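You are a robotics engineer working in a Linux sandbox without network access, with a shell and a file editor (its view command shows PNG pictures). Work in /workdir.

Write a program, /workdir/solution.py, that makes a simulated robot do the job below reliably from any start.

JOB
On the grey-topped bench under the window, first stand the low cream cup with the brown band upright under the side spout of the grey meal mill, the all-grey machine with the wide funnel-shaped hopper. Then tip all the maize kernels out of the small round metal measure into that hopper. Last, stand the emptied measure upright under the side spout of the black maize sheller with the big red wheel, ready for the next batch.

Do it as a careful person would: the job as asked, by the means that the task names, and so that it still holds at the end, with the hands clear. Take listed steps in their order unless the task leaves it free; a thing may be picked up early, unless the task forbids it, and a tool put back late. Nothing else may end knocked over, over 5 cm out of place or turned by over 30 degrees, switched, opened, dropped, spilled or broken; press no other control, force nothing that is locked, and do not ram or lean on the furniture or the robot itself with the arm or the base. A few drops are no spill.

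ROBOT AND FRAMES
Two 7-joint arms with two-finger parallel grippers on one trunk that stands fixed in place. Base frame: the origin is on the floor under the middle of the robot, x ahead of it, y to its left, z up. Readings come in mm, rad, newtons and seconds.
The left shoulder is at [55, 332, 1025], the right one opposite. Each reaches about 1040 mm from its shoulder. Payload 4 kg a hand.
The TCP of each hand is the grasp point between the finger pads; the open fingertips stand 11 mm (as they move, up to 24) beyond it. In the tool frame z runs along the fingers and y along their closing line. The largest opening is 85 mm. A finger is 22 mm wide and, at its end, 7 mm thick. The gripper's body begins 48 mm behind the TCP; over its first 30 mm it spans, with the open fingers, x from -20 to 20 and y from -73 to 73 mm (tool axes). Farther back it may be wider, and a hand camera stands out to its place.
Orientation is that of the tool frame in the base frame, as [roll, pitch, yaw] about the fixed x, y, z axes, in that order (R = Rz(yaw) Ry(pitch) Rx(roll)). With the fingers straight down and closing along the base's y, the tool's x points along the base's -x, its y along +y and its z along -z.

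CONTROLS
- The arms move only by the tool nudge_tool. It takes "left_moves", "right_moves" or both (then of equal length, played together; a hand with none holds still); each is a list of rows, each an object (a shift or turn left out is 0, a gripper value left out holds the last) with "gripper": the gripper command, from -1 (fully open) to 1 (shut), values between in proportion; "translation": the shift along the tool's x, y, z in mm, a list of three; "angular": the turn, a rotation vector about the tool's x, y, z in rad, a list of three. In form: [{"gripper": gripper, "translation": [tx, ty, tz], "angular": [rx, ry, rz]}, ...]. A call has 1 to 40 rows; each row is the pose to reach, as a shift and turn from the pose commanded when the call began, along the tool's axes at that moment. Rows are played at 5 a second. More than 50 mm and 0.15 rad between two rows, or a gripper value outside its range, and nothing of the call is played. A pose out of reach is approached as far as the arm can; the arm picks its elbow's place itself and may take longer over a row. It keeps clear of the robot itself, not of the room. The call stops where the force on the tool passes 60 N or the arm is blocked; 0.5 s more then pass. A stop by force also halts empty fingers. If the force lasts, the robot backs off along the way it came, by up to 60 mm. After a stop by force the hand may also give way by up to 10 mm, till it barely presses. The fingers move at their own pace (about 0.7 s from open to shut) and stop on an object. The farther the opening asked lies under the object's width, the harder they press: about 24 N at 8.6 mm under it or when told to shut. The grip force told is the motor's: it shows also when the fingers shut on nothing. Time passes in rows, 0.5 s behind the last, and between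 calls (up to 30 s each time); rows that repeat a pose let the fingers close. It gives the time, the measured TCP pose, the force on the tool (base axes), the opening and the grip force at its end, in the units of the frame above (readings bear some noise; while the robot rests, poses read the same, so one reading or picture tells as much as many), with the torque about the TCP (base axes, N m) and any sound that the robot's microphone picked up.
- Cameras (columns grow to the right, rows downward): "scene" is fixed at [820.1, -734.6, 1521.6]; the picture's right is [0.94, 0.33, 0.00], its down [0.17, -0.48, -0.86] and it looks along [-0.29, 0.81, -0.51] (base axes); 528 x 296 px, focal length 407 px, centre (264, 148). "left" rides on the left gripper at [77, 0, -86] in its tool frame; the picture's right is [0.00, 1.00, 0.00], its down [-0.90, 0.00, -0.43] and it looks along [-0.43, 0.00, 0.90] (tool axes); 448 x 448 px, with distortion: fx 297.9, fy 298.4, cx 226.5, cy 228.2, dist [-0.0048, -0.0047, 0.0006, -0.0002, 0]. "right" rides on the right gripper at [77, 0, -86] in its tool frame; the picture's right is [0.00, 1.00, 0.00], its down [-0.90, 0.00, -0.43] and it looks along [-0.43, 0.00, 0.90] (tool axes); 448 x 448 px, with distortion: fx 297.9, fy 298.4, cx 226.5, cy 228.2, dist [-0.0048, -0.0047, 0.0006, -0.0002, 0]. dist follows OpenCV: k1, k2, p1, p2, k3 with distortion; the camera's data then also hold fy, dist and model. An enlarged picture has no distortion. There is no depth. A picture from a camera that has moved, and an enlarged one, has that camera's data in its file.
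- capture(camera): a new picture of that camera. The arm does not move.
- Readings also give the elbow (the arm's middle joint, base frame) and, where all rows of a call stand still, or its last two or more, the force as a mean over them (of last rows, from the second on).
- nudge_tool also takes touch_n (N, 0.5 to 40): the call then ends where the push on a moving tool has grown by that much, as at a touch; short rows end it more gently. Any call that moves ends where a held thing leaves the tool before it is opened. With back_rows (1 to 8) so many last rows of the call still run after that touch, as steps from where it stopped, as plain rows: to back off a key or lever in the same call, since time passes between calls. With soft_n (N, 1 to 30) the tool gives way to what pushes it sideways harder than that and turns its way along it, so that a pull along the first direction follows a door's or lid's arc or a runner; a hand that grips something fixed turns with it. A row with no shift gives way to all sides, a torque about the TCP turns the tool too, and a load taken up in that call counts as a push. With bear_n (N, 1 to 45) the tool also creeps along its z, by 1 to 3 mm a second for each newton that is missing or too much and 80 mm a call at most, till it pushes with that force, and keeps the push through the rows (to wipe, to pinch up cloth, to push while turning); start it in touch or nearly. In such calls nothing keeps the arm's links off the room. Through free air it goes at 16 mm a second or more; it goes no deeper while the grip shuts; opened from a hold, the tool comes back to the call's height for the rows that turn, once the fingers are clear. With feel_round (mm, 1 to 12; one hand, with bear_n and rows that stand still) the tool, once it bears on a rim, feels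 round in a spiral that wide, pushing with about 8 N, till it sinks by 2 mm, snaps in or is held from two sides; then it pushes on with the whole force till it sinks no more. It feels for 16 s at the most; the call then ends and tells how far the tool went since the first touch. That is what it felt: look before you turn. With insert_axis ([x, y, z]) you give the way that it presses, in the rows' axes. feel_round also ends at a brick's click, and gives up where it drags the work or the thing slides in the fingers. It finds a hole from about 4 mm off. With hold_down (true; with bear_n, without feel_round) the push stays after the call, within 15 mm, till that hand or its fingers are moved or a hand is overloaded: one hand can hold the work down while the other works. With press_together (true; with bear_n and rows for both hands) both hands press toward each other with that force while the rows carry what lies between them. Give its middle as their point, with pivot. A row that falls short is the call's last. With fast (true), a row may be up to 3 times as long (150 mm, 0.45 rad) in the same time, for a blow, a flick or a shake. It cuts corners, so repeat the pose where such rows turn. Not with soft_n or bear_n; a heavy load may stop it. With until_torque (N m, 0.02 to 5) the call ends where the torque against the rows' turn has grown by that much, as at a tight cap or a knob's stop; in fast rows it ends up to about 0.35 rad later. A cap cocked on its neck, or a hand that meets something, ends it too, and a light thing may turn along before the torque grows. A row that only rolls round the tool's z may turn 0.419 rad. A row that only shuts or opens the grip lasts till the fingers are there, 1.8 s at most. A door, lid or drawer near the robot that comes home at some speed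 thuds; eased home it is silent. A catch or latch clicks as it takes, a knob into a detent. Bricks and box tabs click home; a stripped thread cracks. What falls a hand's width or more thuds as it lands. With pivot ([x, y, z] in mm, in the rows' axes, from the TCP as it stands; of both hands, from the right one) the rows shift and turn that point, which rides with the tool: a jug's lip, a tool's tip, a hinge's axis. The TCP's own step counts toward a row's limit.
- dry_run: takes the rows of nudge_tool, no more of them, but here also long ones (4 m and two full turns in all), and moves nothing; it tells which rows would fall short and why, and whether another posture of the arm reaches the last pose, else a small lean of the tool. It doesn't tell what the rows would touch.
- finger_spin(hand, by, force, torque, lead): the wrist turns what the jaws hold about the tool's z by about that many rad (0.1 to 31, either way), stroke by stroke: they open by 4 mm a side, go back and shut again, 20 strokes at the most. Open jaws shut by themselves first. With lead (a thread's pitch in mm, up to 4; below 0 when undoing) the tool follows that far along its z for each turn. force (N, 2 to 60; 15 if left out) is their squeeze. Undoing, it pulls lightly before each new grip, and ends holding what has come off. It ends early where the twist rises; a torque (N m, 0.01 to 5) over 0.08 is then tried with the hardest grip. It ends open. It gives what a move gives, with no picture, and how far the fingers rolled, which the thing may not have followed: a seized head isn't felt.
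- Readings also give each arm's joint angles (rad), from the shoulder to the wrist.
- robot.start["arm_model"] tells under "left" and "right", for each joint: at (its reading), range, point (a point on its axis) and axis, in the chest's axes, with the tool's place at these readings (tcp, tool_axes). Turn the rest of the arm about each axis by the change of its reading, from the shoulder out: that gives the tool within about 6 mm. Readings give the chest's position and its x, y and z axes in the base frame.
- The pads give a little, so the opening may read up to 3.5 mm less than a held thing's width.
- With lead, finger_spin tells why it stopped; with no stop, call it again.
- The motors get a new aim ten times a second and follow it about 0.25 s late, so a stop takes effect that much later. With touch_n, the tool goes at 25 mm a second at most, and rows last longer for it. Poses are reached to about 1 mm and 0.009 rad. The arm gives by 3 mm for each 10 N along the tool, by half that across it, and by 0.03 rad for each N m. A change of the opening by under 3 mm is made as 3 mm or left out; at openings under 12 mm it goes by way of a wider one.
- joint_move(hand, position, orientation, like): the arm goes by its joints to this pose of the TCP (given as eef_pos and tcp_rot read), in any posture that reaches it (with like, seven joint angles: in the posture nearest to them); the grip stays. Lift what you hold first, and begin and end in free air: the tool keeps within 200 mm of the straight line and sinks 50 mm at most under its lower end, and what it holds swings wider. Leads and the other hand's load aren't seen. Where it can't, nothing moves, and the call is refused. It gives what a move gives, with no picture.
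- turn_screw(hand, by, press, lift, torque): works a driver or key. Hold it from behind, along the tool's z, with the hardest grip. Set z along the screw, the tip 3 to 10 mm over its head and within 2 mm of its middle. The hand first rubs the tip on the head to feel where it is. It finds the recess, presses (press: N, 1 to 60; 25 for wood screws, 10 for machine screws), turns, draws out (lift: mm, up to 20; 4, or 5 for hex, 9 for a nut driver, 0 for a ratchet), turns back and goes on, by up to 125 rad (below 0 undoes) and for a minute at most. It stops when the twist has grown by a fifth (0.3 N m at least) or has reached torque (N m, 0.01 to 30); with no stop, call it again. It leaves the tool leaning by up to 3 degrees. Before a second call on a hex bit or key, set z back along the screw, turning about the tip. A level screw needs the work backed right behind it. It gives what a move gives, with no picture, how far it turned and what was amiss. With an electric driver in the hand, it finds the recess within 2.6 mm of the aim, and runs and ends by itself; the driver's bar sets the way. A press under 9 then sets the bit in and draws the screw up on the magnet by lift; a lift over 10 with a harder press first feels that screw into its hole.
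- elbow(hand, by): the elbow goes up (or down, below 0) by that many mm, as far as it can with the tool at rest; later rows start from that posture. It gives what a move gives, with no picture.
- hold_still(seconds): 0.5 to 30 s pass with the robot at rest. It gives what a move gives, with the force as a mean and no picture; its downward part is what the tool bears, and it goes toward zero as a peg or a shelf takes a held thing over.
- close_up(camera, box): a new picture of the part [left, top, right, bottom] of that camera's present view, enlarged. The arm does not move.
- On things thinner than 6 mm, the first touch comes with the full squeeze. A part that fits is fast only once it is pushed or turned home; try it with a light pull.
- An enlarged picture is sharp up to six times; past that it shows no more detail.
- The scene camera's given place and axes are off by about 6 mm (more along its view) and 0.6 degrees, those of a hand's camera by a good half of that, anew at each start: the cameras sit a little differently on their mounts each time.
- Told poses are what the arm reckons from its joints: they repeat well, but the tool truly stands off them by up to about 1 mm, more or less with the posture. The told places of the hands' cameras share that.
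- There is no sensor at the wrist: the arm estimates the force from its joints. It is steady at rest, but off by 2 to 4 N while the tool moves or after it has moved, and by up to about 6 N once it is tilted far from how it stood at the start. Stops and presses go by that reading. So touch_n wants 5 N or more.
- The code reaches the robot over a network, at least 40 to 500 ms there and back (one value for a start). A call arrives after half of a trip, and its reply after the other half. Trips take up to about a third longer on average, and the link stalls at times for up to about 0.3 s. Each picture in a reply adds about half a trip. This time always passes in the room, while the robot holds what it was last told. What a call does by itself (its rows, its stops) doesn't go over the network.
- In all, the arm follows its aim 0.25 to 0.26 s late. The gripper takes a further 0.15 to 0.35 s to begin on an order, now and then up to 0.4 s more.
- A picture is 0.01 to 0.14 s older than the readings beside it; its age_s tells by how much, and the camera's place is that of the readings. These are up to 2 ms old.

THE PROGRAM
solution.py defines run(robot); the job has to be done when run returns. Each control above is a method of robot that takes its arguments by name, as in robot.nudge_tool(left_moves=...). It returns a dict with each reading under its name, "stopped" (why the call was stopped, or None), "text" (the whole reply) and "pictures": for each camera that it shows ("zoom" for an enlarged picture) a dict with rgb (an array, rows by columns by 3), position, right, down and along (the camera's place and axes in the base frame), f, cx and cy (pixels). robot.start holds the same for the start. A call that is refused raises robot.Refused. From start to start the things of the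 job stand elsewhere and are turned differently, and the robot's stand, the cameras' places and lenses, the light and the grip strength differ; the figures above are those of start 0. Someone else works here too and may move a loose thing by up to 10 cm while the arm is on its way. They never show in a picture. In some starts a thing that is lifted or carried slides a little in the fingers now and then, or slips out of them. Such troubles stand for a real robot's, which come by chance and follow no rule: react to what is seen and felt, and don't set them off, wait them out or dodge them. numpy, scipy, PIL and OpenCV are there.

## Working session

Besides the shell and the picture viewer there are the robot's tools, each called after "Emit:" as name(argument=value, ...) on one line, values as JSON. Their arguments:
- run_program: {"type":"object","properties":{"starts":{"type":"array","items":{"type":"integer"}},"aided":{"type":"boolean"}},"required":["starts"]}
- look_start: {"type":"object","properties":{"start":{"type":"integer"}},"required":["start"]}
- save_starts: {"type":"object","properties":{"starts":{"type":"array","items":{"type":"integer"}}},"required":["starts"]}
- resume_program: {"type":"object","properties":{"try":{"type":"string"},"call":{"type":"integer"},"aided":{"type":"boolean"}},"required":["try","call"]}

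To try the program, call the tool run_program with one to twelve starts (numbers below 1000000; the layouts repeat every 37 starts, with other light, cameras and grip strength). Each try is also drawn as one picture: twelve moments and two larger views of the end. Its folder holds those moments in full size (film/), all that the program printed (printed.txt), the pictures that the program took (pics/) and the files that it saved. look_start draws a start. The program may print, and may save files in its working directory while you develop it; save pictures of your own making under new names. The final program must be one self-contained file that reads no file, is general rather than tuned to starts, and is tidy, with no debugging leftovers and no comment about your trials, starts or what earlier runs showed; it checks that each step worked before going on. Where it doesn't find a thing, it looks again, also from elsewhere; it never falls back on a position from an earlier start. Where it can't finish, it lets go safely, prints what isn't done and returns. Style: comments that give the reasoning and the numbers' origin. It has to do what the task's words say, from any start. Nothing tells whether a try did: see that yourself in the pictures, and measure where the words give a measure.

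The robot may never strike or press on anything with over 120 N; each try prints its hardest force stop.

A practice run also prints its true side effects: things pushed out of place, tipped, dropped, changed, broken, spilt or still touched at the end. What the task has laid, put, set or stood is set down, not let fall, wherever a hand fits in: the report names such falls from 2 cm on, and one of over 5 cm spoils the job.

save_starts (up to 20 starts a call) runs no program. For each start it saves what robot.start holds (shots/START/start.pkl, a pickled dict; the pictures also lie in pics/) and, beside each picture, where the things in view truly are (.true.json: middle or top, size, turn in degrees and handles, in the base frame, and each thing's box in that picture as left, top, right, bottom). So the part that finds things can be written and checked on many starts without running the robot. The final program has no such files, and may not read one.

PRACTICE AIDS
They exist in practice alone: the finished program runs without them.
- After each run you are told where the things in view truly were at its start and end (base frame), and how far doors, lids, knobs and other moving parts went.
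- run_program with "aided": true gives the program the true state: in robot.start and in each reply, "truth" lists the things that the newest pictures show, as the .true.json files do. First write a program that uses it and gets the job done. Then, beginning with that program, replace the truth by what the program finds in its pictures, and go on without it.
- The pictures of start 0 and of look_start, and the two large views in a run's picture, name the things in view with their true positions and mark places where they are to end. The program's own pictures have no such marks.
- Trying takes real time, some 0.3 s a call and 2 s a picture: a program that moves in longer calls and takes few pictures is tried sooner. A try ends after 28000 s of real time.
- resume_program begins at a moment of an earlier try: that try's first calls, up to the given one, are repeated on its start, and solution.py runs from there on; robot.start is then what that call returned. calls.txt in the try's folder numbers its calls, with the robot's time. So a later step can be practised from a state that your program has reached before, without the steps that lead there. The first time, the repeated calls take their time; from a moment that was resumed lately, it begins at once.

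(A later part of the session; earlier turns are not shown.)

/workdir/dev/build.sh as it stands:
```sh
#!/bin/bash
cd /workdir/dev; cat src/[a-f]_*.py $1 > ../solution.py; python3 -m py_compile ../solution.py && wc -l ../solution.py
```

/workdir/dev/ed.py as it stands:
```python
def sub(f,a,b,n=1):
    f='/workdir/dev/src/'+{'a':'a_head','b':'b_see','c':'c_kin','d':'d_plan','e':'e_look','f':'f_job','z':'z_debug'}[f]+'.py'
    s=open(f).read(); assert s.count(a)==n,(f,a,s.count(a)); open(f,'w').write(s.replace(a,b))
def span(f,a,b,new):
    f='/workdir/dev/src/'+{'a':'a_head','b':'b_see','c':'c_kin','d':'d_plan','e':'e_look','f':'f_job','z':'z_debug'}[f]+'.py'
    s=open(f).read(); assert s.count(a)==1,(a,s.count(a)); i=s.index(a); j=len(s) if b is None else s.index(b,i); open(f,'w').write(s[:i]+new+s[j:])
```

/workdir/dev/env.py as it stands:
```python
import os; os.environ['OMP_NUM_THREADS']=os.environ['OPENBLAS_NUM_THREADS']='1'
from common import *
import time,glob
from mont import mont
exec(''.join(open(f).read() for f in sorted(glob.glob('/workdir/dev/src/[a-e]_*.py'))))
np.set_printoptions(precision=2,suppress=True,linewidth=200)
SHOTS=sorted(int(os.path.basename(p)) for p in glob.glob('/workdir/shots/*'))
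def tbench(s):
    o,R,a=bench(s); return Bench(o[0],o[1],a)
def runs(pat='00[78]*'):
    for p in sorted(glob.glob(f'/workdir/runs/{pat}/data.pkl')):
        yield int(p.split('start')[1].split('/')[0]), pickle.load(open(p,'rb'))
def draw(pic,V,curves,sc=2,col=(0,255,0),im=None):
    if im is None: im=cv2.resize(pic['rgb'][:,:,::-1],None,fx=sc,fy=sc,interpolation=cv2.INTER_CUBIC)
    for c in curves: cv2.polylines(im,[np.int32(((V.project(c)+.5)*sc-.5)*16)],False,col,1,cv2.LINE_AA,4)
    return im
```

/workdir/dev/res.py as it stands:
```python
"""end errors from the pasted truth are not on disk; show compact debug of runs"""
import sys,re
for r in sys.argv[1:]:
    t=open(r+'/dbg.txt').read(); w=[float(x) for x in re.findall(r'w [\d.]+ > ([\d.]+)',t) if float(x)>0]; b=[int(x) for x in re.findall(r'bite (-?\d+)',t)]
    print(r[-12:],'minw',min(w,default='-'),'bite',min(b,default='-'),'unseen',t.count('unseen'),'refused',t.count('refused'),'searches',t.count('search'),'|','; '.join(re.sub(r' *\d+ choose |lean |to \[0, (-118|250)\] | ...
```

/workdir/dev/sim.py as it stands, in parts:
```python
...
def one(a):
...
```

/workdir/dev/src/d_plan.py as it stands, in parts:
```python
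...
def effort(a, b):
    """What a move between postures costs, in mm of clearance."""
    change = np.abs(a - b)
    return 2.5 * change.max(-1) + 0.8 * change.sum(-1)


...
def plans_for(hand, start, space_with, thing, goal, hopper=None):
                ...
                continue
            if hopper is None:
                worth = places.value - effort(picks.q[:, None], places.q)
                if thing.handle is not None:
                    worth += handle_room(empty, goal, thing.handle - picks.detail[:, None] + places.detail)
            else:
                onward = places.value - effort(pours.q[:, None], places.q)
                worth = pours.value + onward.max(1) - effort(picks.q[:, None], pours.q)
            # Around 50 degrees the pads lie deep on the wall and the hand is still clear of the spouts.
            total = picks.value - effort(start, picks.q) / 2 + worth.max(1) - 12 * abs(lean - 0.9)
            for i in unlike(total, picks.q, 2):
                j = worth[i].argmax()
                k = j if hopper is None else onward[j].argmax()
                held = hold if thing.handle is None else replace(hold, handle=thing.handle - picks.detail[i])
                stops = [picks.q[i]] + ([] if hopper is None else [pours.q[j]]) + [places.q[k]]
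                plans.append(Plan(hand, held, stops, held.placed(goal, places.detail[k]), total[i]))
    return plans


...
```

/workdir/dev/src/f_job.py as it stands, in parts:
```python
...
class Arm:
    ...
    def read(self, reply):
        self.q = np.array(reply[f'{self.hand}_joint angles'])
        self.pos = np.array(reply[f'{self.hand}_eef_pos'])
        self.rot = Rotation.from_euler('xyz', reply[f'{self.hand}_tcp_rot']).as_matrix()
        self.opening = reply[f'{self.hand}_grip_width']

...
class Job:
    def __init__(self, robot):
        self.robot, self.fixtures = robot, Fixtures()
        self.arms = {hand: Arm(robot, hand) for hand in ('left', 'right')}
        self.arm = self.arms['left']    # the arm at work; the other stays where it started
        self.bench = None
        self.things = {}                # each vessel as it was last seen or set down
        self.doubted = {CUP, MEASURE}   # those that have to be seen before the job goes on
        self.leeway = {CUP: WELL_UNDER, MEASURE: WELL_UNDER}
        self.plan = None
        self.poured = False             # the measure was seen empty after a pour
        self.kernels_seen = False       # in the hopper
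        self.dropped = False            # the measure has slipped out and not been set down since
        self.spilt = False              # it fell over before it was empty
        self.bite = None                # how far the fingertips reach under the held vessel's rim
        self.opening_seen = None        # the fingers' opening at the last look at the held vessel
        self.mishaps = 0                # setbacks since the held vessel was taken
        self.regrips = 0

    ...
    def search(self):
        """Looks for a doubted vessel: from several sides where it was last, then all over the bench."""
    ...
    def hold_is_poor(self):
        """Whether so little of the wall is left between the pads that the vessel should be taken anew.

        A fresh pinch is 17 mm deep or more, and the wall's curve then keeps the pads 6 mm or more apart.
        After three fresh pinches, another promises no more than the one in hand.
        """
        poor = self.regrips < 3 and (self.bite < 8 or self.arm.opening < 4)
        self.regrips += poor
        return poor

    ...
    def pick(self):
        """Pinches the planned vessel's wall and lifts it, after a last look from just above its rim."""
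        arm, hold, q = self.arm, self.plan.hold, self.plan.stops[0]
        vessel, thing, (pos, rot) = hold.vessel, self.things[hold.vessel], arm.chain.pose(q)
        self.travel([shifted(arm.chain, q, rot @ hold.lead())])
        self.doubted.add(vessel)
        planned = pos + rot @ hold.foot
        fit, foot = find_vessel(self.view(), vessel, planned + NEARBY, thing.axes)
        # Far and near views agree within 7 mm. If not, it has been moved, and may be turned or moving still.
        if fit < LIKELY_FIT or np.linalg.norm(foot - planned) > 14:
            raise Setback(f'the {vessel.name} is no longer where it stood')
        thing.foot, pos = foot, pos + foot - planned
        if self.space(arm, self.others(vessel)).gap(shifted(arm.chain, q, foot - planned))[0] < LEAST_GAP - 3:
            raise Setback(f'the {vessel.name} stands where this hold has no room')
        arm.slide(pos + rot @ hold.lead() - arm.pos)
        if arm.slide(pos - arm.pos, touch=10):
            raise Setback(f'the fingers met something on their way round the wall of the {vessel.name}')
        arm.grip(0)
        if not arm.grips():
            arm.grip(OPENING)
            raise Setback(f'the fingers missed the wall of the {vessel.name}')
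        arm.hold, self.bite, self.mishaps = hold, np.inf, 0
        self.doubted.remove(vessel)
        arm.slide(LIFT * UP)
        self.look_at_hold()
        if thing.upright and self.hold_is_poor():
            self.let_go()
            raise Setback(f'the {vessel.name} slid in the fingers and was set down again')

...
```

Emit:
run_program(starts=[335,336,338,340,341,343,344,346,353,361,365,368])

```text
start 335: the program ran to its end; ended at 195 s after 121 calls; force stops 0; side effects: none; picture: runs/024_start335/film.png
truly, at the start (base frame, mm): cider cup middle [706.0, -3.0, 829.0], turned 141.0 degrees; meal mill cup spot top [650.0, -268.0, 800.0], turned -90.0 degrees; maize measure middle [917.0, -9.0, 835.0], turned -123.0 degrees; meal mill hopper middle [650.0, -150.0, 1029.0], turned -90.0 degrees; sheller cup spot top [650.0, 100.0, 800.0], turned -90.0 degrees; sheller crank middle [588.0, 240.0, 945.0], turned to -0.0 degrees (shut 0.0, open 360.0); sausage filler crank middle [528.0, -450.0, 862.0], turned to 0.0 degrees (shut 0.0, open 360.0); meal mill crank middle [545.0, -150.0, 875.0], turned to 0.0 degrees (shut 0.0, open 360.0)
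truly, at the end (base frame, mm): cider cup middle [635.0, -262.0, 829.0], turned 145.0 degrees; meal mill cup spot top [650.0, -268.0, 800.0], turned -90.0 degrees; maize measure middle [650.0, 98.0, 835.0], turned -68.0 degrees; meal mill hopper middle [650.0, -150.0, 1029.0], turned -90.0 degrees; sheller crank middle [588.0, 240.0, 945.0], turned to -0.0 degrees (shut 0.0, open 360.0); sausage filler crank middle [528.0, -450.0, 862.0], turned to 0.0 degrees (shut 0.0, open 360.0); meal mill crank middle [545.0, -150.0, 875.0], turned to 0.0 degrees (shut 0.0, open 360.0)
truly, parts that move: sheller crank turns from 0 (shut) to 360 (open) degrees: -0 at the start, -0 to -0 on the way, -0 at the end; sausage filler crank turns from 0 (shut) to 360 (open) degrees: 0 at the start, 0 to 0 on the way, 0 at the end; meal mill crank turns from 0 (shut) to 360 (open) degrees: 0 at the start, 0 to 0 on the way, 0 at the end; separator milk cock turns from 0 (shut) to 30 (open) degrees: -0 at the start, -0 to -0 on the way, -0 at the end; separator crank turns from 0 (shut) to 360 (open) degrees: 0 at the start, 0 to 0 on the way, 0 at the end
The job is done.

start 336: the program ran to its end; ended at 201 s after 117 calls; force stops 0; side effects: none; picture: runs/024_start336/film.png
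truly, at the start (base frame, mm): cider cup middle [874.0, -539.0, 829.0], turned -9.0 degrees; meal mill cup spot top [482.0, -437.0, 800.0], turned -135.0 degrees; maize measure middle [806.0, -273.0, 835.0], turned 101.0 degrees; meal mill hopper middle [566.0, -354.0, 1029.0], turned -135.0 degrees; sheller cup spot top [742.0, -177.0, 800.0], turned -135.0 degrees; meal mill crank middle [491.0, -279.0, 875.0], turned to 0.0 degrees (shut 0.0, open 360.0); sausage filler crank middle [267.0, -479.0, 862.0], turned to 0.0 degrees (shut 0.0, open 360.0)
truly, at the end (base frame, mm): cider cup middle [482.0, -420.0, 829.0], turned 100.0 degrees; meal mill cup spot top [482.0, -437.0, 800.0], turned -135.0 degrees; maize measure middle [746.0, -172.0, 835.0], turned 104.0 degrees; meal mill hopper middle [566.0, -354.0, 1029.0], turned -135.0 degrees; meal mill crank middle [491.0, -279.0, 875.0], turned to 0.0 degrees (shut 0.0, open 360.0); sausage filler crank middle [267.0, -479.0, 862.0], turned to 0.0 degrees (shut 0.0, open 360.0)
truly, parts that move: meal mill crank turns from 0 (shut) to 360 (open) degrees: 0 at the start, 0 to 0 on the way, 0 at the end; sausage filler crank turns from 0 (shut) to 360 (open) degrees: 0 at the start, 0 to 0 on the way, 0 at the end; sheller crank turns from 0 (shut) to 360 (open) degrees: -0 at the start, -0 to -0 on the way, -0 at the end
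The job is done.

start 338: the program ran to its end; ended at 207 s after 122 calls; force stops 0; side effects: none; picture: runs/024_start338/film.png
truly, at the start (base frame, mm): cider cup middle [976.0, 135.0, 829.0], turned 169.0 degrees; meal mill cup spot top [750.0, -168.0, 800.0], turned -90.0 degrees; maize measure middle [807.0, 168.0, 835.0], turned 94.0 degrees; meal mill hopper middle [750.0, -50.0, 1029.0], turned -90.0 degrees; sheller cup spot top [750.0, 200.0, 800.0], turned -90.0 degrees; sheller crank middle [688.0, 340.0, 945.0], turned to -0.0 degrees (shut 0.0, open 360.0); sausage filler crank middle [628.0, -350.0, 862.0], turned to 0.0 degrees (shut 0.0, open 360.0)
truly, at the end (base frame, mm): cider cup middle [733.0, -166.0, 829.0], turned 167.0 degrees; meal mill cup spot top [750.0, -168.0, 800.0], turned -90.0 degrees; maize measure middle [751.0, 204.0, 835.0], turned 96.0 degrees; meal mill hopper middle [750.0, -50.0, 1029.0], turned -90.0 degrees; sheller cup spot top [750.0, 200.0, 800.0], turned -90.0 degrees; sheller crank middle [688.0, 340.0, 945.0], turned to -0.0 degrees (shut 0.0, open 360.0); sausage filler crank middle [628.0, -350.0, 862.0], turned to 0.0 degrees (shut 0.0, open 360.0)
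truly, parts that move: sheller crank turns from 0 (shut) to 360 (open) degrees: -0 at the start, -0 to -0 on the way, -0 at the end; sausage filler crank turns from 0 (shut) to 360 (open) degrees: 0 at the start, 0 to 0 on the way, 0 at the end; meal mill crank turns from 0 (shut) to 360 (open) degrees: 0 at the start, 0 to 0 on the way, 0 at the end
The job is done.

start 340: the program ran to its end; ended at 232 s after 141 calls; force stops 0; side effects: none; picture: runs/024_start340/film.png
truly, at the start (base frame, mm): cider cup middle [800.0, 247.0, 829.0], turned -107.0 degrees; meal mill cup spot top [650.0, -68.0, 800.0], turned -90.0 degrees; maize measure middle [789.0, 439.0, 835.0], turned -61.0 degrees; meal mill hopper middle [650.0, 50.0, 1029.0], turned -90.0 degrees; sheller cup spot top [650.0, 300.0, 800.0], turned -90.0 degrees; sheller crank middle [588.0, 440.0, 945.0], turned to -0.0 degrees (shut 0.0, open 360.0); sausage filler crank middle [528.0, -250.0, 862.0], turned to 0.0 degrees (shut 0.0, open 360.0); meal mill crank middle [545.0, 50.0, 875.0], turned to 0.0 degrees (shut 0.0, open 360.0)
truly, at the end (base frame, mm): cider cup middle [648.0, -77.0, 829.0], turned -101.0 degrees; meal mill cup spot top [650.0, -68.0, 800.0], turned -90.0 degrees; maize measure middle [653.0, 301.0, 835.0], turned -83.0 degrees; meal mill hopper middle [650.0, 50.0, 1029.0], turned -90.0 degrees; sheller cup spot top [650.0, 300.0, 800.0], turned -90.0 degrees; sheller crank middle [588.0, 440.0, 945.0], turned to -0.0 degrees (shut 0.0, open 360.0); sausage filler crank middle [528.0, -250.0, 862.0], turned to 0.0 degrees (shut 0.0, open 360.0); meal mill crank middle [545.0, 50.0, 875.0], turned to 0.0 degrees (shut 0.0, open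 360.0)
truly, parts that move: sheller crank turns from 0 (shut) to 360 (open) degrees: -0 at the start, -0 to -0 on the way, -0 at the end; sausage filler crank turns from 0 (shut) to 360 (open) degrees: 0 at the start, 0 to 0 on the way, 0 at the end; meal mill crank turns from 0 (shut) to 360 (open) degrees: 0 at the start, 0 to 0 on the way, 0 at the end; separator milk cock turns from 0 (shut) to 30 (open) degrees: -0 at the start, -0 to -0 on the way, -0 at the end
Setback: the cup slid in the fingers and was set down again.
The job is done.

start 341: the program ran to its end; ended at 231 s after 139 calls; force stops 0; side effects: none; picture: runs/024_start341/film.png
truly, at the start (base frame, mm): cider cup middle [794.0, 240.0, 829.0], turned 144.0 degrees; meal mill cup spot top [700.0, -118.0, 800.0], turned -90.0 degrees; maize measure middle [955.0, 186.0, 835.0], turned 69.0 degrees; meal mill hopper middle [700.0, 0.0, 1029.0], turned -90.0 degrees; sheller cup spot top [700.0, 250.0, 800.0], turned -90.0 degrees; sheller crank middle [638.0, 390.0, 945.0], turned to -0.0 degrees (shut 0.0, open 360.0); sausage filler crank middle [578.0, -300.0, 862.0], turned to 0.0 degrees (shut 0.0, open 360.0); meal mill crank middle [595.0, 0.0, 875.0], turned to 0.0 degrees (shut 0.0, open 360.0)
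truly, at the end (base frame, mm): cider cup middle [691.0, -108.0, 829.0], turned 133.0 degrees; meal mill cup spot top [700.0, -118.0, 800.0], turned -90.0 degrees; maize measure middle [701.0, 255.0, 835.0], turned 110.0 degrees; meal mill hopper middle [700.0, 0.0, 1029.0], turned -90.0 degrees; sheller cup spot top [700.0, 250.0, 800.0], turned -90.0 degrees; sheller crank middle [638.0, 390.0, 945.0], turned to -0.0 degrees (shut 0.0, open 360.0); sausage filler crank middle [578.0, -300.0, 862.0], turned to 0.0 degrees (shut 0.0, open 360.0); meal mill crank middle [595.0, 0.0, 875.0], turned to 0.0 degrees (shut 0.0, open 360.0)
truly, parts that move: sheller crank turns from 0 (shut) to 360 (open) degrees: -0 at the start, -0 to -0 on the way, -0 at the end; sausage filler crank turns from 0 (shut) to 360 (open) degrees: 0 at the start, 0 to 0 on the way, 0 at the end; meal mill crank turns from 0 (shut) to 360 (open) degrees: 0 at the start, 0 to 0 on the way, 0 at the end
The job is done.

start 343: the program ran to its end; ended at 255 s after 143 calls; force stops 0; side effects: none; picture: runs/024_start343/film.png
truly, at the start (base frame, mm): cider cup middle [948.0, -52.0, 829.0], turned -170.0 degrees; meal mill cup spot top [650.0, -268.0, 800.0], turned -90.0 degrees; maize measure middle [785.0, 6.0, 835.0], turned -102.0 degrees; meal mill hopper middle [650.0, -150.0, 1029.0], turned -90.0 degrees; sheller cup spot top [650.0, 100.0, 800.0], turned -90.0 degrees; sheller crank middle [588.0, 240.0, 945.0], turned to -0.0 degrees (shut 0.0, open 360.0); sausage filler crank middle [528.0, -450.0, 862.0], turned to 0.0 degrees (shut 0.0, open 360.0); meal mill crank middle [545.0, -150.0, 875.0], turned to 0.0 degrees (shut 0.0,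 open 360.0)
truly, at the end (base frame, mm): cider cup middle [637.0, -269.0, 829.0], turned 160.0 degrees; meal mill cup spot top [650.0, -268.0, 800.0], turned -90.0 degrees; maize measure middle [662.0, 104.0, 835.0], turned -89.0 degrees; meal mill hopper middle [650.0, -150.0, 1029.0], turned -90.0 degrees; sheller cup spot top [650.0, 100.0, 800.0], turned -90.0 degrees; sheller crank middle [588.0, 240.0, 945.0], turned to -0.0 degrees (shut 0.0, open 360.0); sausage filler crank middle [528.0, -450.0, 862.0], turned to 0.0 degrees (shut 0.0, open 360.0); meal mill crank middle [545.0, -150.0, 875.0], turned to 0.0 degrees (shut 0.0, open 360.0)
truly, parts that move: sheller crank turns from 0 (shut) to 360 (open) degrees: -0 at the start, -0 to -0 on the way, -0 at the end; sausage filler crank turns from 0 (shut) to 360 (open) degrees: 0 at the start, 0 to 0 on the way, 0 at the end; meal mill crank turns from 0 (shut) to 360 (open) degrees: 0 at the start, 0 to 0 on the way, 0 at the end
The job is done.

start 344: the program ran to its end; ended at 192 s after 115 calls; force stops 0; side effects: none; picture: runs/024_start344/film.png
truly, at the start (base frame, mm): cider cup middle [824.0, -463.0, 829.0], turned 138.0 degrees; meal mill cup spot top [482.0, -437.0, 800.0], turned -135.0 degrees; maize measure middle [887.0, -328.0, 835.0], turned -150.0 degrees; meal mill hopper middle [566.0, -354.0, 1029.0], turned -135.0 degrees; sheller cup spot top [742.0, -177.0, 800.0], turned -135.0 degrees; meal mill crank middle [491.0, -279.0, 875.0], turned to 0.0 degrees (shut 0.0, open 360.0); sausage filler crank middle [267.0, -479.0, 862.0], turned to 0.0 degrees (shut 0.0, open 360.0)
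truly, at the end (base frame, mm): cider cup middle [469.0, -437.0, 829.0], turned 180.0 degrees; meal mill cup spot top [482.0, -437.0, 800.0], turned -135.0 degrees; maize measure middle [742.0, -171.0, 835.0], turned -133.0 degrees; meal mill hopper middle [566.0, -354.0, 1029.0], turned -135.0 degrees; meal mill crank middle [491.0, -279.0, 875.0], turned to 0.0 degrees (shut 0.0, open 360.0); sausage filler crank middle [267.0, -479.0, 862.0], turned to 0.0 degrees (shut 0.0, open 360.0)
truly, parts that move: meal mill crank turns from 0 (shut) to 360 (open) degrees: 0 at the start, 0 to 0 on the way, 0 at the end; sausage filler crank turns from 0 (shut) to 360 (open) degrees: 0 at the start, 0 to 0 on the way, 0 at the end; sheller crank turns from 0 (shut) to 360 (open) degrees: -0 at the start, -0 to -0 on the way, -0 at the end
The job is done.

start 346: the program ran to its end; ended at 234 s after 147 calls; force stops 0; side effects: none; picture: runs/024_start346/film.png
truly, at the start (base frame, mm): cider cup middle [441.0, 702.0, 829.0], turned 132.0 degrees; meal mill cup spot top [578.0, 412.0, 800.0], turned -45.0 degrees; maize measure middle [669.0, 815.0, 835.0], turned -169.0 degrees; meal mill hopper middle [495.0, 495.0, 1029.0], turned -45.0 degrees; sheller cup spot top [318.0, 672.0, 800.0], turned -45.0 degrees; sheller crank middle [175.0, 727.0, 945.0], turned to -0.0 degrees (shut 0.0, open 360.0); meal mill crank middle [420.0, 420.0, 875.0], turned to 0.0 degrees (shut 0.0, open 360.0)
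truly, at the end (base frame, mm): cider cup middle [579.0, 421.0, 829.0], turned 77.0 degrees; meal mill cup spot top [578.0, 412.0, 800.0], turned -45.0 degrees; maize measure middle [318.0, 671.0, 835.0], turned -42.0 degrees; meal mill hopper middle [495.0, 495.0, 1029.0], turned -45.0 degrees; sheller cup spot top [318.0, 672.0, 800.0], turned -45.0 degrees; sheller crank middle [175.0, 727.0, 945.0], turned to -0.0 degrees (shut 0.0, open 360.0); meal mill crank middle [420.0, 420.0, 875.0], turned to 0.0 degrees (shut 0.0, open 360.0)
truly, parts that move: sheller crank turns from 0 (shut) to 360 (open) degrees: -0 at the start, -0 to -0 on the way, -0 at the end; meal mill crank turns from 0 (shut) to 360 (open) degrees: 0 at the start, 0 to 0 on the way, 0 at the end; separator milk cock turns from 0 (shut) to 30 (open) degrees: -0 at the start, -0 to -0 on the way, -0 at the end; sausage filler crank turns from 0 (shut) to 360 (open) degrees: 0 at the start, 0 to 0 on the way, 0 at the end
Setback: the cup has slipped out of the fingers.
The job is done.

start 353: the program ran to its end; ended at 350 s after 198 calls; force stops 0; side effects: none; picture: runs/024_start353/film.png
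truly, at the start (base frame, mm): cider cup middle [998.0, -29.0, 829.0], turned 180.0 degrees; meal mill cup spot top [650.0, -268.0, 800.0], turned -90.0 degrees; maize measure middle [724.0, 17.0, 835.0], turned 111.0 degrees; meal mill hopper middle [650.0, -150.0, 1029.0], turned -90.0 degrees; sheller cup spot top [650.0, 100.0, 800.0], turned -90.0 degrees; sheller crank middle [588.0, 240.0, 945.0], turned to -0.0 degrees (shut 0.0, open 360.0); sausage filler crank middle [528.0, -450.0, 862.0], turned to 0.0 degrees (shut 0.0, open 360.0); meal mill crank middle [545.0, -150.0, 875.0], turned to 0.0 degrees (shut 0.0, open 360.0)
truly, at the end (base frame, mm): cider cup middle [634.0, -264.0, 829.0], turned 165.0 degrees; meal mill cup spot top [650.0, -268.0, 800.0], turned -90.0 degrees; maize measure middle [652.0, 101.0, 835.0], turned 143.0 degrees; meal mill hopper middle [650.0, -150.0, 1029.0], turned -90.0 degrees; sheller cup spot top [650.0, 100.0, 800.0], turned -90.0 degrees; sheller crank middle [588.0, 240.0, 945.0], turned to -0.0 degrees (shut 0.0, open 360.0); sausage filler crank middle [528.0, -450.0, 862.0], turned to 0.0 degrees (shut 0.0, open 360.0); meal mill crank middle [545.0, -150.0, 875.0], turned to 0.0 degrees (shut 0.0, open 360.0)
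truly, parts that move: sheller crank turns from 0 (shut) to 360 (open) degrees: -0 at the start, -0 to -0 on the way, -0 at the end; sausage filler crank turns from 0 (shut) to 360 (open) degrees: 0 at the start, 0 to 0 on the way, 0 at the end; meal mill crank turns from 0 (shut) to 360 (open) degrees: 0 at the start, 0 to 0 on the way, 0 at the end
Setback: the measure slid in the fingers and was set down again.
The job is done.

start 361: the program ran to its end; ended at 183 s after 117 calls; force stops 0; side effects: none; picture: runs/024_start361/film.png
truly, at the start (base frame, mm): cider cup middle [548.0, 701.0, 829.0], turned -179.0 degrees; meal mill cup spot top [508.0, 412.0, 800.0], turned -45.0 degrees; maize measure middle [508.0, 880.0, 835.0], turned 35.0 degrees; meal mill hopper middle [424.0, 495.0, 1029.0], turned -45.0 degrees; sheller cup spot top [247.0, 672.0, 800.0], turned -45.0 degrees; sheller crank middle [105.0, 727.0, 945.0], turned to -0.0 degrees (shut 0.0, open 360.0); meal mill crank middle [350.0, 420.0, 875.0], turned to 0.0 degrees (shut 0.0, open 360.0)
truly, at the end (base frame, mm): cider cup middle [509.0, 401.0, 829.0], turned -74.0 degrees; maize measure middle [245.0, 671.0, 835.0], turned 166.0 degrees; meal mill hopper middle [424.0, 495.0, 1029.0], turned -45.0 degrees; sheller cup spot top [247.0, 672.0, 800.0], turned -45.0 degrees; sheller crank middle [105.0, 727.0, 945.0], turned to -0.0 degrees (shut 0.0, open 360.0); meal mill crank middle [350.0, 420.0, 875.0], turned to 0.0 degrees (shut 0.0, open 360.0)
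truly, parts that move: sheller crank turns from 0 (shut) to 360 (open) degrees: -0 at the start, -0 to -0 on the way, -0 at the end; meal mill crank turns from 0 (shut) to 360 (open) degrees: 0 at the start, 0 to 0 on the way, 0 at the end; sausage filler crank turns from 0 (shut) to 360 (open) degrees: 0 at the start, 0 to 0 on the way, 0 at the end; store second window turns from 0 (shut) to 40 (open) degrees: 0 at the start, 0 to 0 on the way, 0 at the end
The job is done.

start 365: the program ran to its end; ended at 232 s after 139 calls; force stops 0; side effects: none; picture: runs/024_start365/film.png
truly, at the start (base frame, mm): cider cup middle [1004.0, 191.0, 829.0], turned -50.0 degrees; meal mill cup spot top [650.0, -168.0, 800.0], turned -90.0 degrees; maize measure middle [781.0, 88.0, 835.0], turned 27.0 degrees; meal mill hopper middle [650.0, -50.0, 1029.0], turned -90.0 degrees; sheller cup spot top [650.0, 200.0, 800.0], turned -90.0 degrees; sheller crank middle [588.0, 340.0, 945.0], turned to -0.0 degrees (shut 0.0, open 360.0); sausage filler crank middle [528.0, -350.0, 862.0], turned to 0.0 degrees (shut 0.0, open 360.0); meal mill crank middle [545.0, -50.0, 875.0], turned to 0.0 degrees (shut 0.0, open 360.0)
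truly, at the end (base frame, mm): cider cup middle [651.0, -183.0, 829.0], turned -56.0 degrees; meal mill cup spot top [650.0, -168.0, 800.0], turned -90.0 degrees; maize measure middle [651.0, 200.0, 835.0], turned 82.0 degrees; meal mill hopper middle [650.0, -50.0, 1029.0], turned -90.0 degrees; sheller crank middle [588.0, 340.0, 945.0], turned to -0.0 degrees (shut 0.0, open 360.0); sausage filler crank middle [528.0, -350.0, 862.0], turned to 0.0 degrees (shut 0.0, open 360.0); meal mill crank middle [545.0, -50.0, 875.0], turned to 0.0 degrees (shut 0.0, open 360.0)
truly, parts that move: sheller crank turns from 0 (shut) to 360 (open) degrees: -0 at the start, -0 to -0 on the way, -0 at the end; sausage filler crank turns from 0 (shut) to 360 (open) degrees: 0 at the start, 0 to 0 on the way, 0 at the end; meal mill crank turns from 0 (shut) to 360 (open) degrees: 0 at the start, 0 to 0 on the way, 0 at the end
Setback: the measure slid in the fingers and was set down again.
The job is done.

start 368: the program ran to its end; ended at 191 s after 125 calls; force stops 0; side effects: none; picture: runs/024_start368/film.png
truly, at the start (base frame, mm): cider cup middle [710.0, 67.0, 829.0], turned -129.0 degrees; meal mill cup spot top [650.0, -168.0, 800.0], turned -90.0 degrees; maize measure middle [814.0, 386.0, 835.0], turned -145.0 degrees; meal mill hopper middle [650.0, -50.0, 1029.0], turned -90.0 degrees; sheller cup spot top [650.0, 200.0, 800.0], turned -90.0 degrees; sheller crank middle [588.0, 340.0, 945.0], turned to -0.0 degrees (shut 0.0, open 360.0); sausage filler crank middle [528.0, -350.0, 862.0], turned to 0.0 degrees (shut 0.0, open 360.0); meal mill crank middle [545.0, -50.0, 875.0], turned to 0.0 degrees (shut 0.0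, open 360.0)
truly, at the end (base frame, mm): cider cup middle [640.0, -176.0, 829.0], turned -126.0 degrees; maize measure middle [652.0, 203.0, 835.0], turned -158.0 degrees; meal mill hopper middle [650.0, -50.0, 1029.0], turned -90.0 degrees; sheller cup spot top [650.0, 200.0, 800.0], turned -90.0 degrees; sheller crank middle [588.0, 340.0, 945.0], turned to -0.0 degrees (shut 0.0, open 360.0); sausage filler crank middle [528.0, -350.0, 862.0], turned to 0.0 degrees (shut 0.0, open 360.0); meal mill crank middle [545.0, -50.0, 875.0], turned to 0.0 degrees (shut 0.0, open 360.0)
truly, parts that move: sheller crank turns from 0 (shut) to 360 (open) degrees: -0 at the start, -0 to -0 on the way, -0 at the end; sausage filler crank turns from 0 (shut) to 360 (open) degrees: 0 at the start, 0 to 0 on the way, 0 at the end; meal mill crank turns from 0 (shut) to 360 (open) degrees: 0 at the start, 0 to 0 on the way, 0 at the end; separator milk cock turns from 0 (shut) to 30 (open) degrees: -0 at the start, -0 to -0 on the way, -0 at the end
The job is done.
```

```bash
cd /workdir/dev; python3 res.py ../runs/024*; python3 lg.py ../runs/024* | grep -v "^  " | cut -c1-110; sed -n '1,30p' ../runs/024_start346/dbg.txt | cut -c1-90;  cut -c1-90 ../runs/024_start343/dbg.txt
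```

```text
024_start335 minw - bite 16 unseen 1 refused 0 searches 1 | cup l 63 45; mea l 56 67
024_start336 minw 3.8 bite 15 unseen 1 refused 0 searches 2 | cup r 57 42; mea r 70 66
024_start338 minw 8.5 bite 16 unseen 0 refused 0 searches 1 | cup l 57 38; mea l 70 64
024_start340 minw 8.0 bite 15 unseen 3 refused 0 searches 2 | cup l 22 to [170, 125] 53; cup l 70 21; mea l 48 50
024_start341 minw 4.8 bite 11 unseen 0 refused 0 searches 2 | cup l 70 34; mea l 70 64
024_start343 minw 2.8 bite 15 unseen 0 refused 0 searches 2 | cup r 63 38; mea r 70 58
024_start344 minw 8.5 bite 14 unseen 1 refused 0 searches 2 | cup r 63 52; mea r 70 65
024_start346 minw 7.6 bite 14 unseen 0 refused 0 searches 3 | cup l 63 31; cup l 57 43; mea l 48 58
024_start353 minw 3.2 bite 6 unseen 0 refused 0 searches 3 | cup r 70 18; mea r 70 64; mea r 56 60
024_start361 minw - bite - unseen 1 refused 1 searches 1 | cup l 49 38; mea l 56 56
024_start365 minw 3.1 bite 12 unseen 0 refused 0 searches 3 | cup l 57 42; mea l 70 60; mea l 56 62
024_start368 minw - bite 12 unseen 1 refused 0 searches 2 | cup l 63 42; mea l 56 57
024_start340 t101 l cup dur 1.5/1.4 dev 0.07 gap 10/-0/-0 slack 0.48 
024_start340 t103 l cup dur 1.4/1.2 dev 0.05 gap -0/-0/5 slack 0.51 
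024_start346 t60 l cup dur 3.6/2.1 dev 0.06 gap 11/11/29 slack 0.70 stopped (left hand): the held thing left t
024_start361 t49 l cup dur 0.0/2.7 dev 0.54 gap 36/36/36 slack 0.85 it found no way there; nothing moved
  30 survey left c[108,171]87 m[351,104]
  30 choose cup left lean 63 to [0, -118] val 31 4s
  64     w 7.6 > 0.0 z 106
  64 SETBACK the cup has slipped out of the fingers
  73 search c[168,-35]63 m[351,104]?
  80 search c[168,-35]63 m[351,105]
  80 choose cup left lean 57 to [0, -118] val 43 2s
 104     w 8.7 > 7.6 z 119
 104   hold [-4 -2  6] bite 14
 104 SETBACK replan
 120 placed c[-2,-120]33 m[351,105]
 120 choose measure left lean 48 to [0, 250] val 58 4s
 150   hold [7 3 4] bite 29
 184   hold [ 9  5 15] bite 22
 196   hold [2 0 2] bite 23
 203 placed c[-2,-120]33 m[0,252]
 219 search c[-3,-120]33 m[-1,249]
  27 survey left c[309,100]-170 m[136,156]
  27 choose cup right lean 63 to [0, -118] val 38 2s
  74 survey right c[309,99]-171 m[136,155]
 127 placed c[-1,-120]159 m[136,155]
 127 choose measure right lean 70 to [0, 250] val 58 7s
 159   hold [-1  1  3] bite 15
 176     w 7.3 > 6.6 z 338
 177     w 6.6 > 2.8 z 338
 196   hold [ 5  0 17] bite 17
 215 placed c[-1,-120]159 m[11,254]
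 232 search c[-1,-125]158 m[11,254]?
 239 search c[-1,-125]158 m[14,252]
```

```bash
cd /workdir/dev; cut -c1-90 ../runs/024_start340/dbg.txt; cut -c1-90 ../runs/024_start353/dbg.txt | tail -22; cut -c1-90 ../runs/024_start365/dbg.txt | tail -16; grep -n -E "^ *(3[3-9]|4[0-2]) " ../runs/024_start340/calls.txt | cut -c1-200
```

```text
  29 survey left c[154,211]-105 m[140,389]
  29 choose cup left lean 22 to [170, 125] val 53 13s
  62 SETBACK the cup slid in the fingers and was set down again
  66 search c[156,209]-105 m[138,387]
  66 choose cup left lean 70 to [0, -118] val 21 3s
  89     w 8.7 > 8.0 z 17
  89   hold [-1  2  6] bite 15
 101 SETBACK replan
 103 SETBACK replan
 109   hold [-1  2  6] unseen
 116 placed c[-4,-121]-105 m[138,387]
 116 choose measure left lean 48 to [0, 250] val 50 2s
 147   hold [ 0  0 -5] bite 25
 153   hold [ 0  0 -5] unseen
 184   hold [ 0  0 -5] unseen
 195   hold [-2 -2 -3] bite 23
 201 placed c[-4,-121]-105 m[3,248]
 217 search c[-2,-116]-114 m[3,250]
  27 survey left c[358,124]-179 m[74,168]
  27 choose cup right lean 70 to [0, -118] val 18 3s
  74 survey right c[358,124]-179 m[74,168]
 105   hold [-3 -2  5] bite 14
 133 placed c[-4,-119]170 m[74,168]
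 133 choose measure right lean 70 to [0, 250] val 64 9s
 166     w 8.4 > 6.4 z 18
 166   hold [-1  1  8] bite 14
 175     w 6.4 > 3.2 z 289
 175   hold [-1  1 12] bite 14
 180 SETBACK there is no free way for the arm
 180 SETBACK there is no free way for the arm
 201   hold [-9  0 12] bite 6
 207 placed c[-4,-119]170 m[169,65]
 207 SETBACK the measure slid in the fingers and was set down again
 214 search c[-4,-119]170 m[168,65]
 214 choose measure right lean 56 to [0, 250] val 60 6s
 284     w 8.0 > 7.1 z 341
 288   hold [ 4 -1  2] bite 22
 307 placed c[-4,-119]170 m[4,251]
 320 search c[-2,-117]165 m[4,251]?
 327 search c[-2,-117]165 m[4,251]
  29 survey left c[344,251]-50 m[133,137]
  29 choose cup left lean 57 to [0, -118] val 42 2s
  72   hold [-4 -4  5] bite 15
  78 placed c[-4,-123]-55 m[133,137]
  78 choose measure left lean 70 to [0, 250] val 60 7s
 103     w 8.4 > 3.1 z 17
 103   hold [-3  0  9] bite 12
 108 SETBACK the measure slid in the fingers and was set down again
 114 search c[-4,-123]-55 m[140,137]
 114 choose measure left lean 56 to [0, 250] val 62 11s
 138     w 9.3 > 8.7 z 18
 191 placed c[-4,-123]-55 m[1,249]
 207 search c[-5,-123]-55 m[1,249]?
 214 search c[-5,-123]-55 m[1,248]
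33:33 60.2 s nudge_tool
34:34 61.7 s nudge_tool
35:35 64.3 s joint_move
36:36 66.0 s nudge_tool
37:37 66.2 s capture
38:38 71.1 s nudge_tool
39:39 74.1 s joint_move
40:40 77.0 s joint_move
41:41 79.6 s joint_move
42:42 80.9 s joint_move
```

```bash
cd /workdir/dev; cat > q23.py <<'E'
import glob,re,numpy as np,collections
R=collections.defaultdict(list)
for f in sorted(glob.glob('../runs/0[12]*/dbg.txt')):
    for seg in re.split(r'\n(?= *\d+ choose)',open(f).read())[1:]:
        m=re.match(r' *\d+ choose (\w+) \w+ lean (\d+)',seg)
        if not re.search('placed|slipped|slid in',seg): continue
        w=[float(x) for x in re.findall(r'w [\d.]+ > ([\d.]+)',seg)]
        h=[np.array(x.split(),float) for x in re.findall(r'hold \[([-\d ]+)\] bite',seg)]
        s=max([np.hypot(x[0],x[2]) for x in h],default=0)
        R[m[1],int(round(int(m[2])/7)*7)].append((s,min(w,default=9)))
for k in sorted(R): print(k,len(R[k]),' '.join(f'{s:.0f}/{w:.0f}' for s,w in R[k] if w<7 or s>6))
E
python3 q23.py
```

```text
('cup', 21) 1 
('cup', 49) 6 0/3
('cup', 56) 15 7/3 0/7 0/6 7/8 6/9
('cup', 63) 18 6/9 7/9 0/0
('cup', 70) 3 6/8 11/8
('measure', 21) 5 0/3 4/4
('measure', 49) 5 20/9 17/9
('measure', 56) 21 5/7 0/0 4/3 6/9 3/0 15/3
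('measure', 63) 6 6/3 0/0 4/5 9/6 0/0
('measure', 70) 12 7/8 7/8 11/0 17/3 10/9 9/4 7/8 9/5 18/3 9/8 15/3 9/3
```

```bash
cd /workdir/dev; cat > e1.py <<'E'
from ed import *
sub('d','''            # Around 50 degrees the pads lie deep on the wall and the hand is still clear of the spouts.
            total = picks.value - effort(start, picks.q) / 2 + worth.max(1) - 12 * abs(lean - 0.9)
''','''            # Around 50 degrees the pads lie deep on the wall and the hand is still clear of the spouts.
            # A flatter hand has more room there, but its shallow pinch lets the vessel creep.
            weakness = 12 * abs(lean - 0.9) + 40 * max(lean - 1, 0)
            total = picks.value - effort(start, picks.q) / 2 + worth.max(1) - weakness
''')
sub('f','''        A fresh pinch is 17 mm deep or more, and the wall's curve then keeps the pads 6 mm or more apart.
        After three fresh pinches, another promises no more than the one in hand.
        """
        poor = self.regrips < 3 and (self.bite < 8 or self.arm.opening < 4)
''','''        A fresh pinch is 17 mm deep or more. It is the wall's curve that keeps the pads apart, so the opening
        shrinks as the wall slides out. After three fresh pinches, another promises no more than this one.
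        """
        poor = self.regrips < 3 and (self.bite < 8 or self.arm.opening < self.opening_taken / 2)
''')
sub('f','''        arm.hold, self.bite, self.mishaps = hold, np.inf, 0
''','''        arm.hold, self.bite, self.opening_taken, self.mishaps = hold, np.inf, arm.opening, 0
''')
sub('f','''        self.opening_seen = None        # the fingers' opening at the last look at the held vessel
''','''        self.opening_taken = None       # the fingers' opening when they took the held vessel
        self.opening_seen = None        # and at the last look at it
''')
E
python3 e1.py; ./build.sh src/z_debug.py; timeout 570 python3 sim.py > sim_all.txt; cut -c1-110 sim_all.txt
```

```text
1714 ../solution.py
0  cpu24 T228 z[209, 367] l 57 43; meas l 35 to [170, 125] 52; meas l 48 60
1  cpu19 T239 z[340, 367] l 49 23; meas l 20 to [170, 125] 48; meas l 56 58
2  cpu14 T198 z[81, 367] l 63 41; meas l 56 67
3  cpu11 T176 z[95, 367] r 57 41; meas r 56 64
4  cpu12 T173 z[38, 367] r 57 45; meas r 56 64
5  cpu12 T200 z[322, 367] l 57 40; meas l 70 55
6  cpu14 T201 z[155, 367] r 57 37; meas r 56 60
7  cpu11 T195 z[92, 367] l 70 12; meas l 48 52
8  cpu11 T198 z[330, 367] l 70 21; meas l 56 61
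9  cpu12 T194 z[178, 367] l 57 42; meas l 56 64
10  cpu22 T251 z[158, 367] r 63 33; meas r 56 57
11  cpu13 T188 z[20, 367] r 57 52; meas r 56 63
12  cpu14 T213 z[329, 367] l 57 32; meas l 56 57
13  cpu12 T208 z[316, 367] l 63 22; meas l 48 58
14  cpu10 T176 z[18, 367] r 57 53; meas r 56 63
15  cpu11 T173 z[24, 367] r 57 52; meas r 56 64
16  cpu25 T300 z[282, 367] r 63 38; meas l 20 to [170, 125] 40; meas l 56 59
17  cpu18 T199 z[92, 367] l 63 40; meas l 56 67
18  cpu10 T168 z[18, 367] r 57 47; meas r 56 62
19  cpu11 T167 z[23, 367] r 57 51; meas r 56 63
20  cpu30 T248 z[217, 367] r 70 0; meas r 56 54
21  cpu12 T209 z[347, 367] l 57 43; meas l 48 44
22  cpu11 T213 z[134, 367] l 57 47; meas l 56 59
23  cpu18 T259 z[308, 367] r 70 -3; meas r 56 52
24  cpu24 T293 z[273, 367] l 36 to [170, 60] 49; r 57 43; meas l 70 29
25  cpu21 T212 z[203, 367] l 49 32; meas l 56 59
26  cpu13 T194 z[109, 367] l 63 36; meas l 56 55
27  cpu12 T172 z[132, 367] r 49 35; meas r 56 68
28  cpu12 T193 z[130, 367] l 49 35; meas l 56 58
29  cpu55 T325 z[367, 340] meas r 35 to [170, -5] 49; l 57 37; meas r 56 61
30  cpu8 T197 z[28, 367] l 49 34; meas l 56 58
31  cpu20 T185 z[146, 367] l 57 44; meas l 56 60
32  cpu22 T211 z[266, 367] l 57 41; meas l 56 60
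33  cpu15 T188 z[310, 367] l 57 41; meas l 56 67
34  cpu13 T188 z[150, 367] l 57 25; meas l 56 61
35  cpu14 T205 z[150, 367] l 63 39; meas l 56 57
36  cpu12 T187 z[188, 367] l 57 42; meas l 48 62
```

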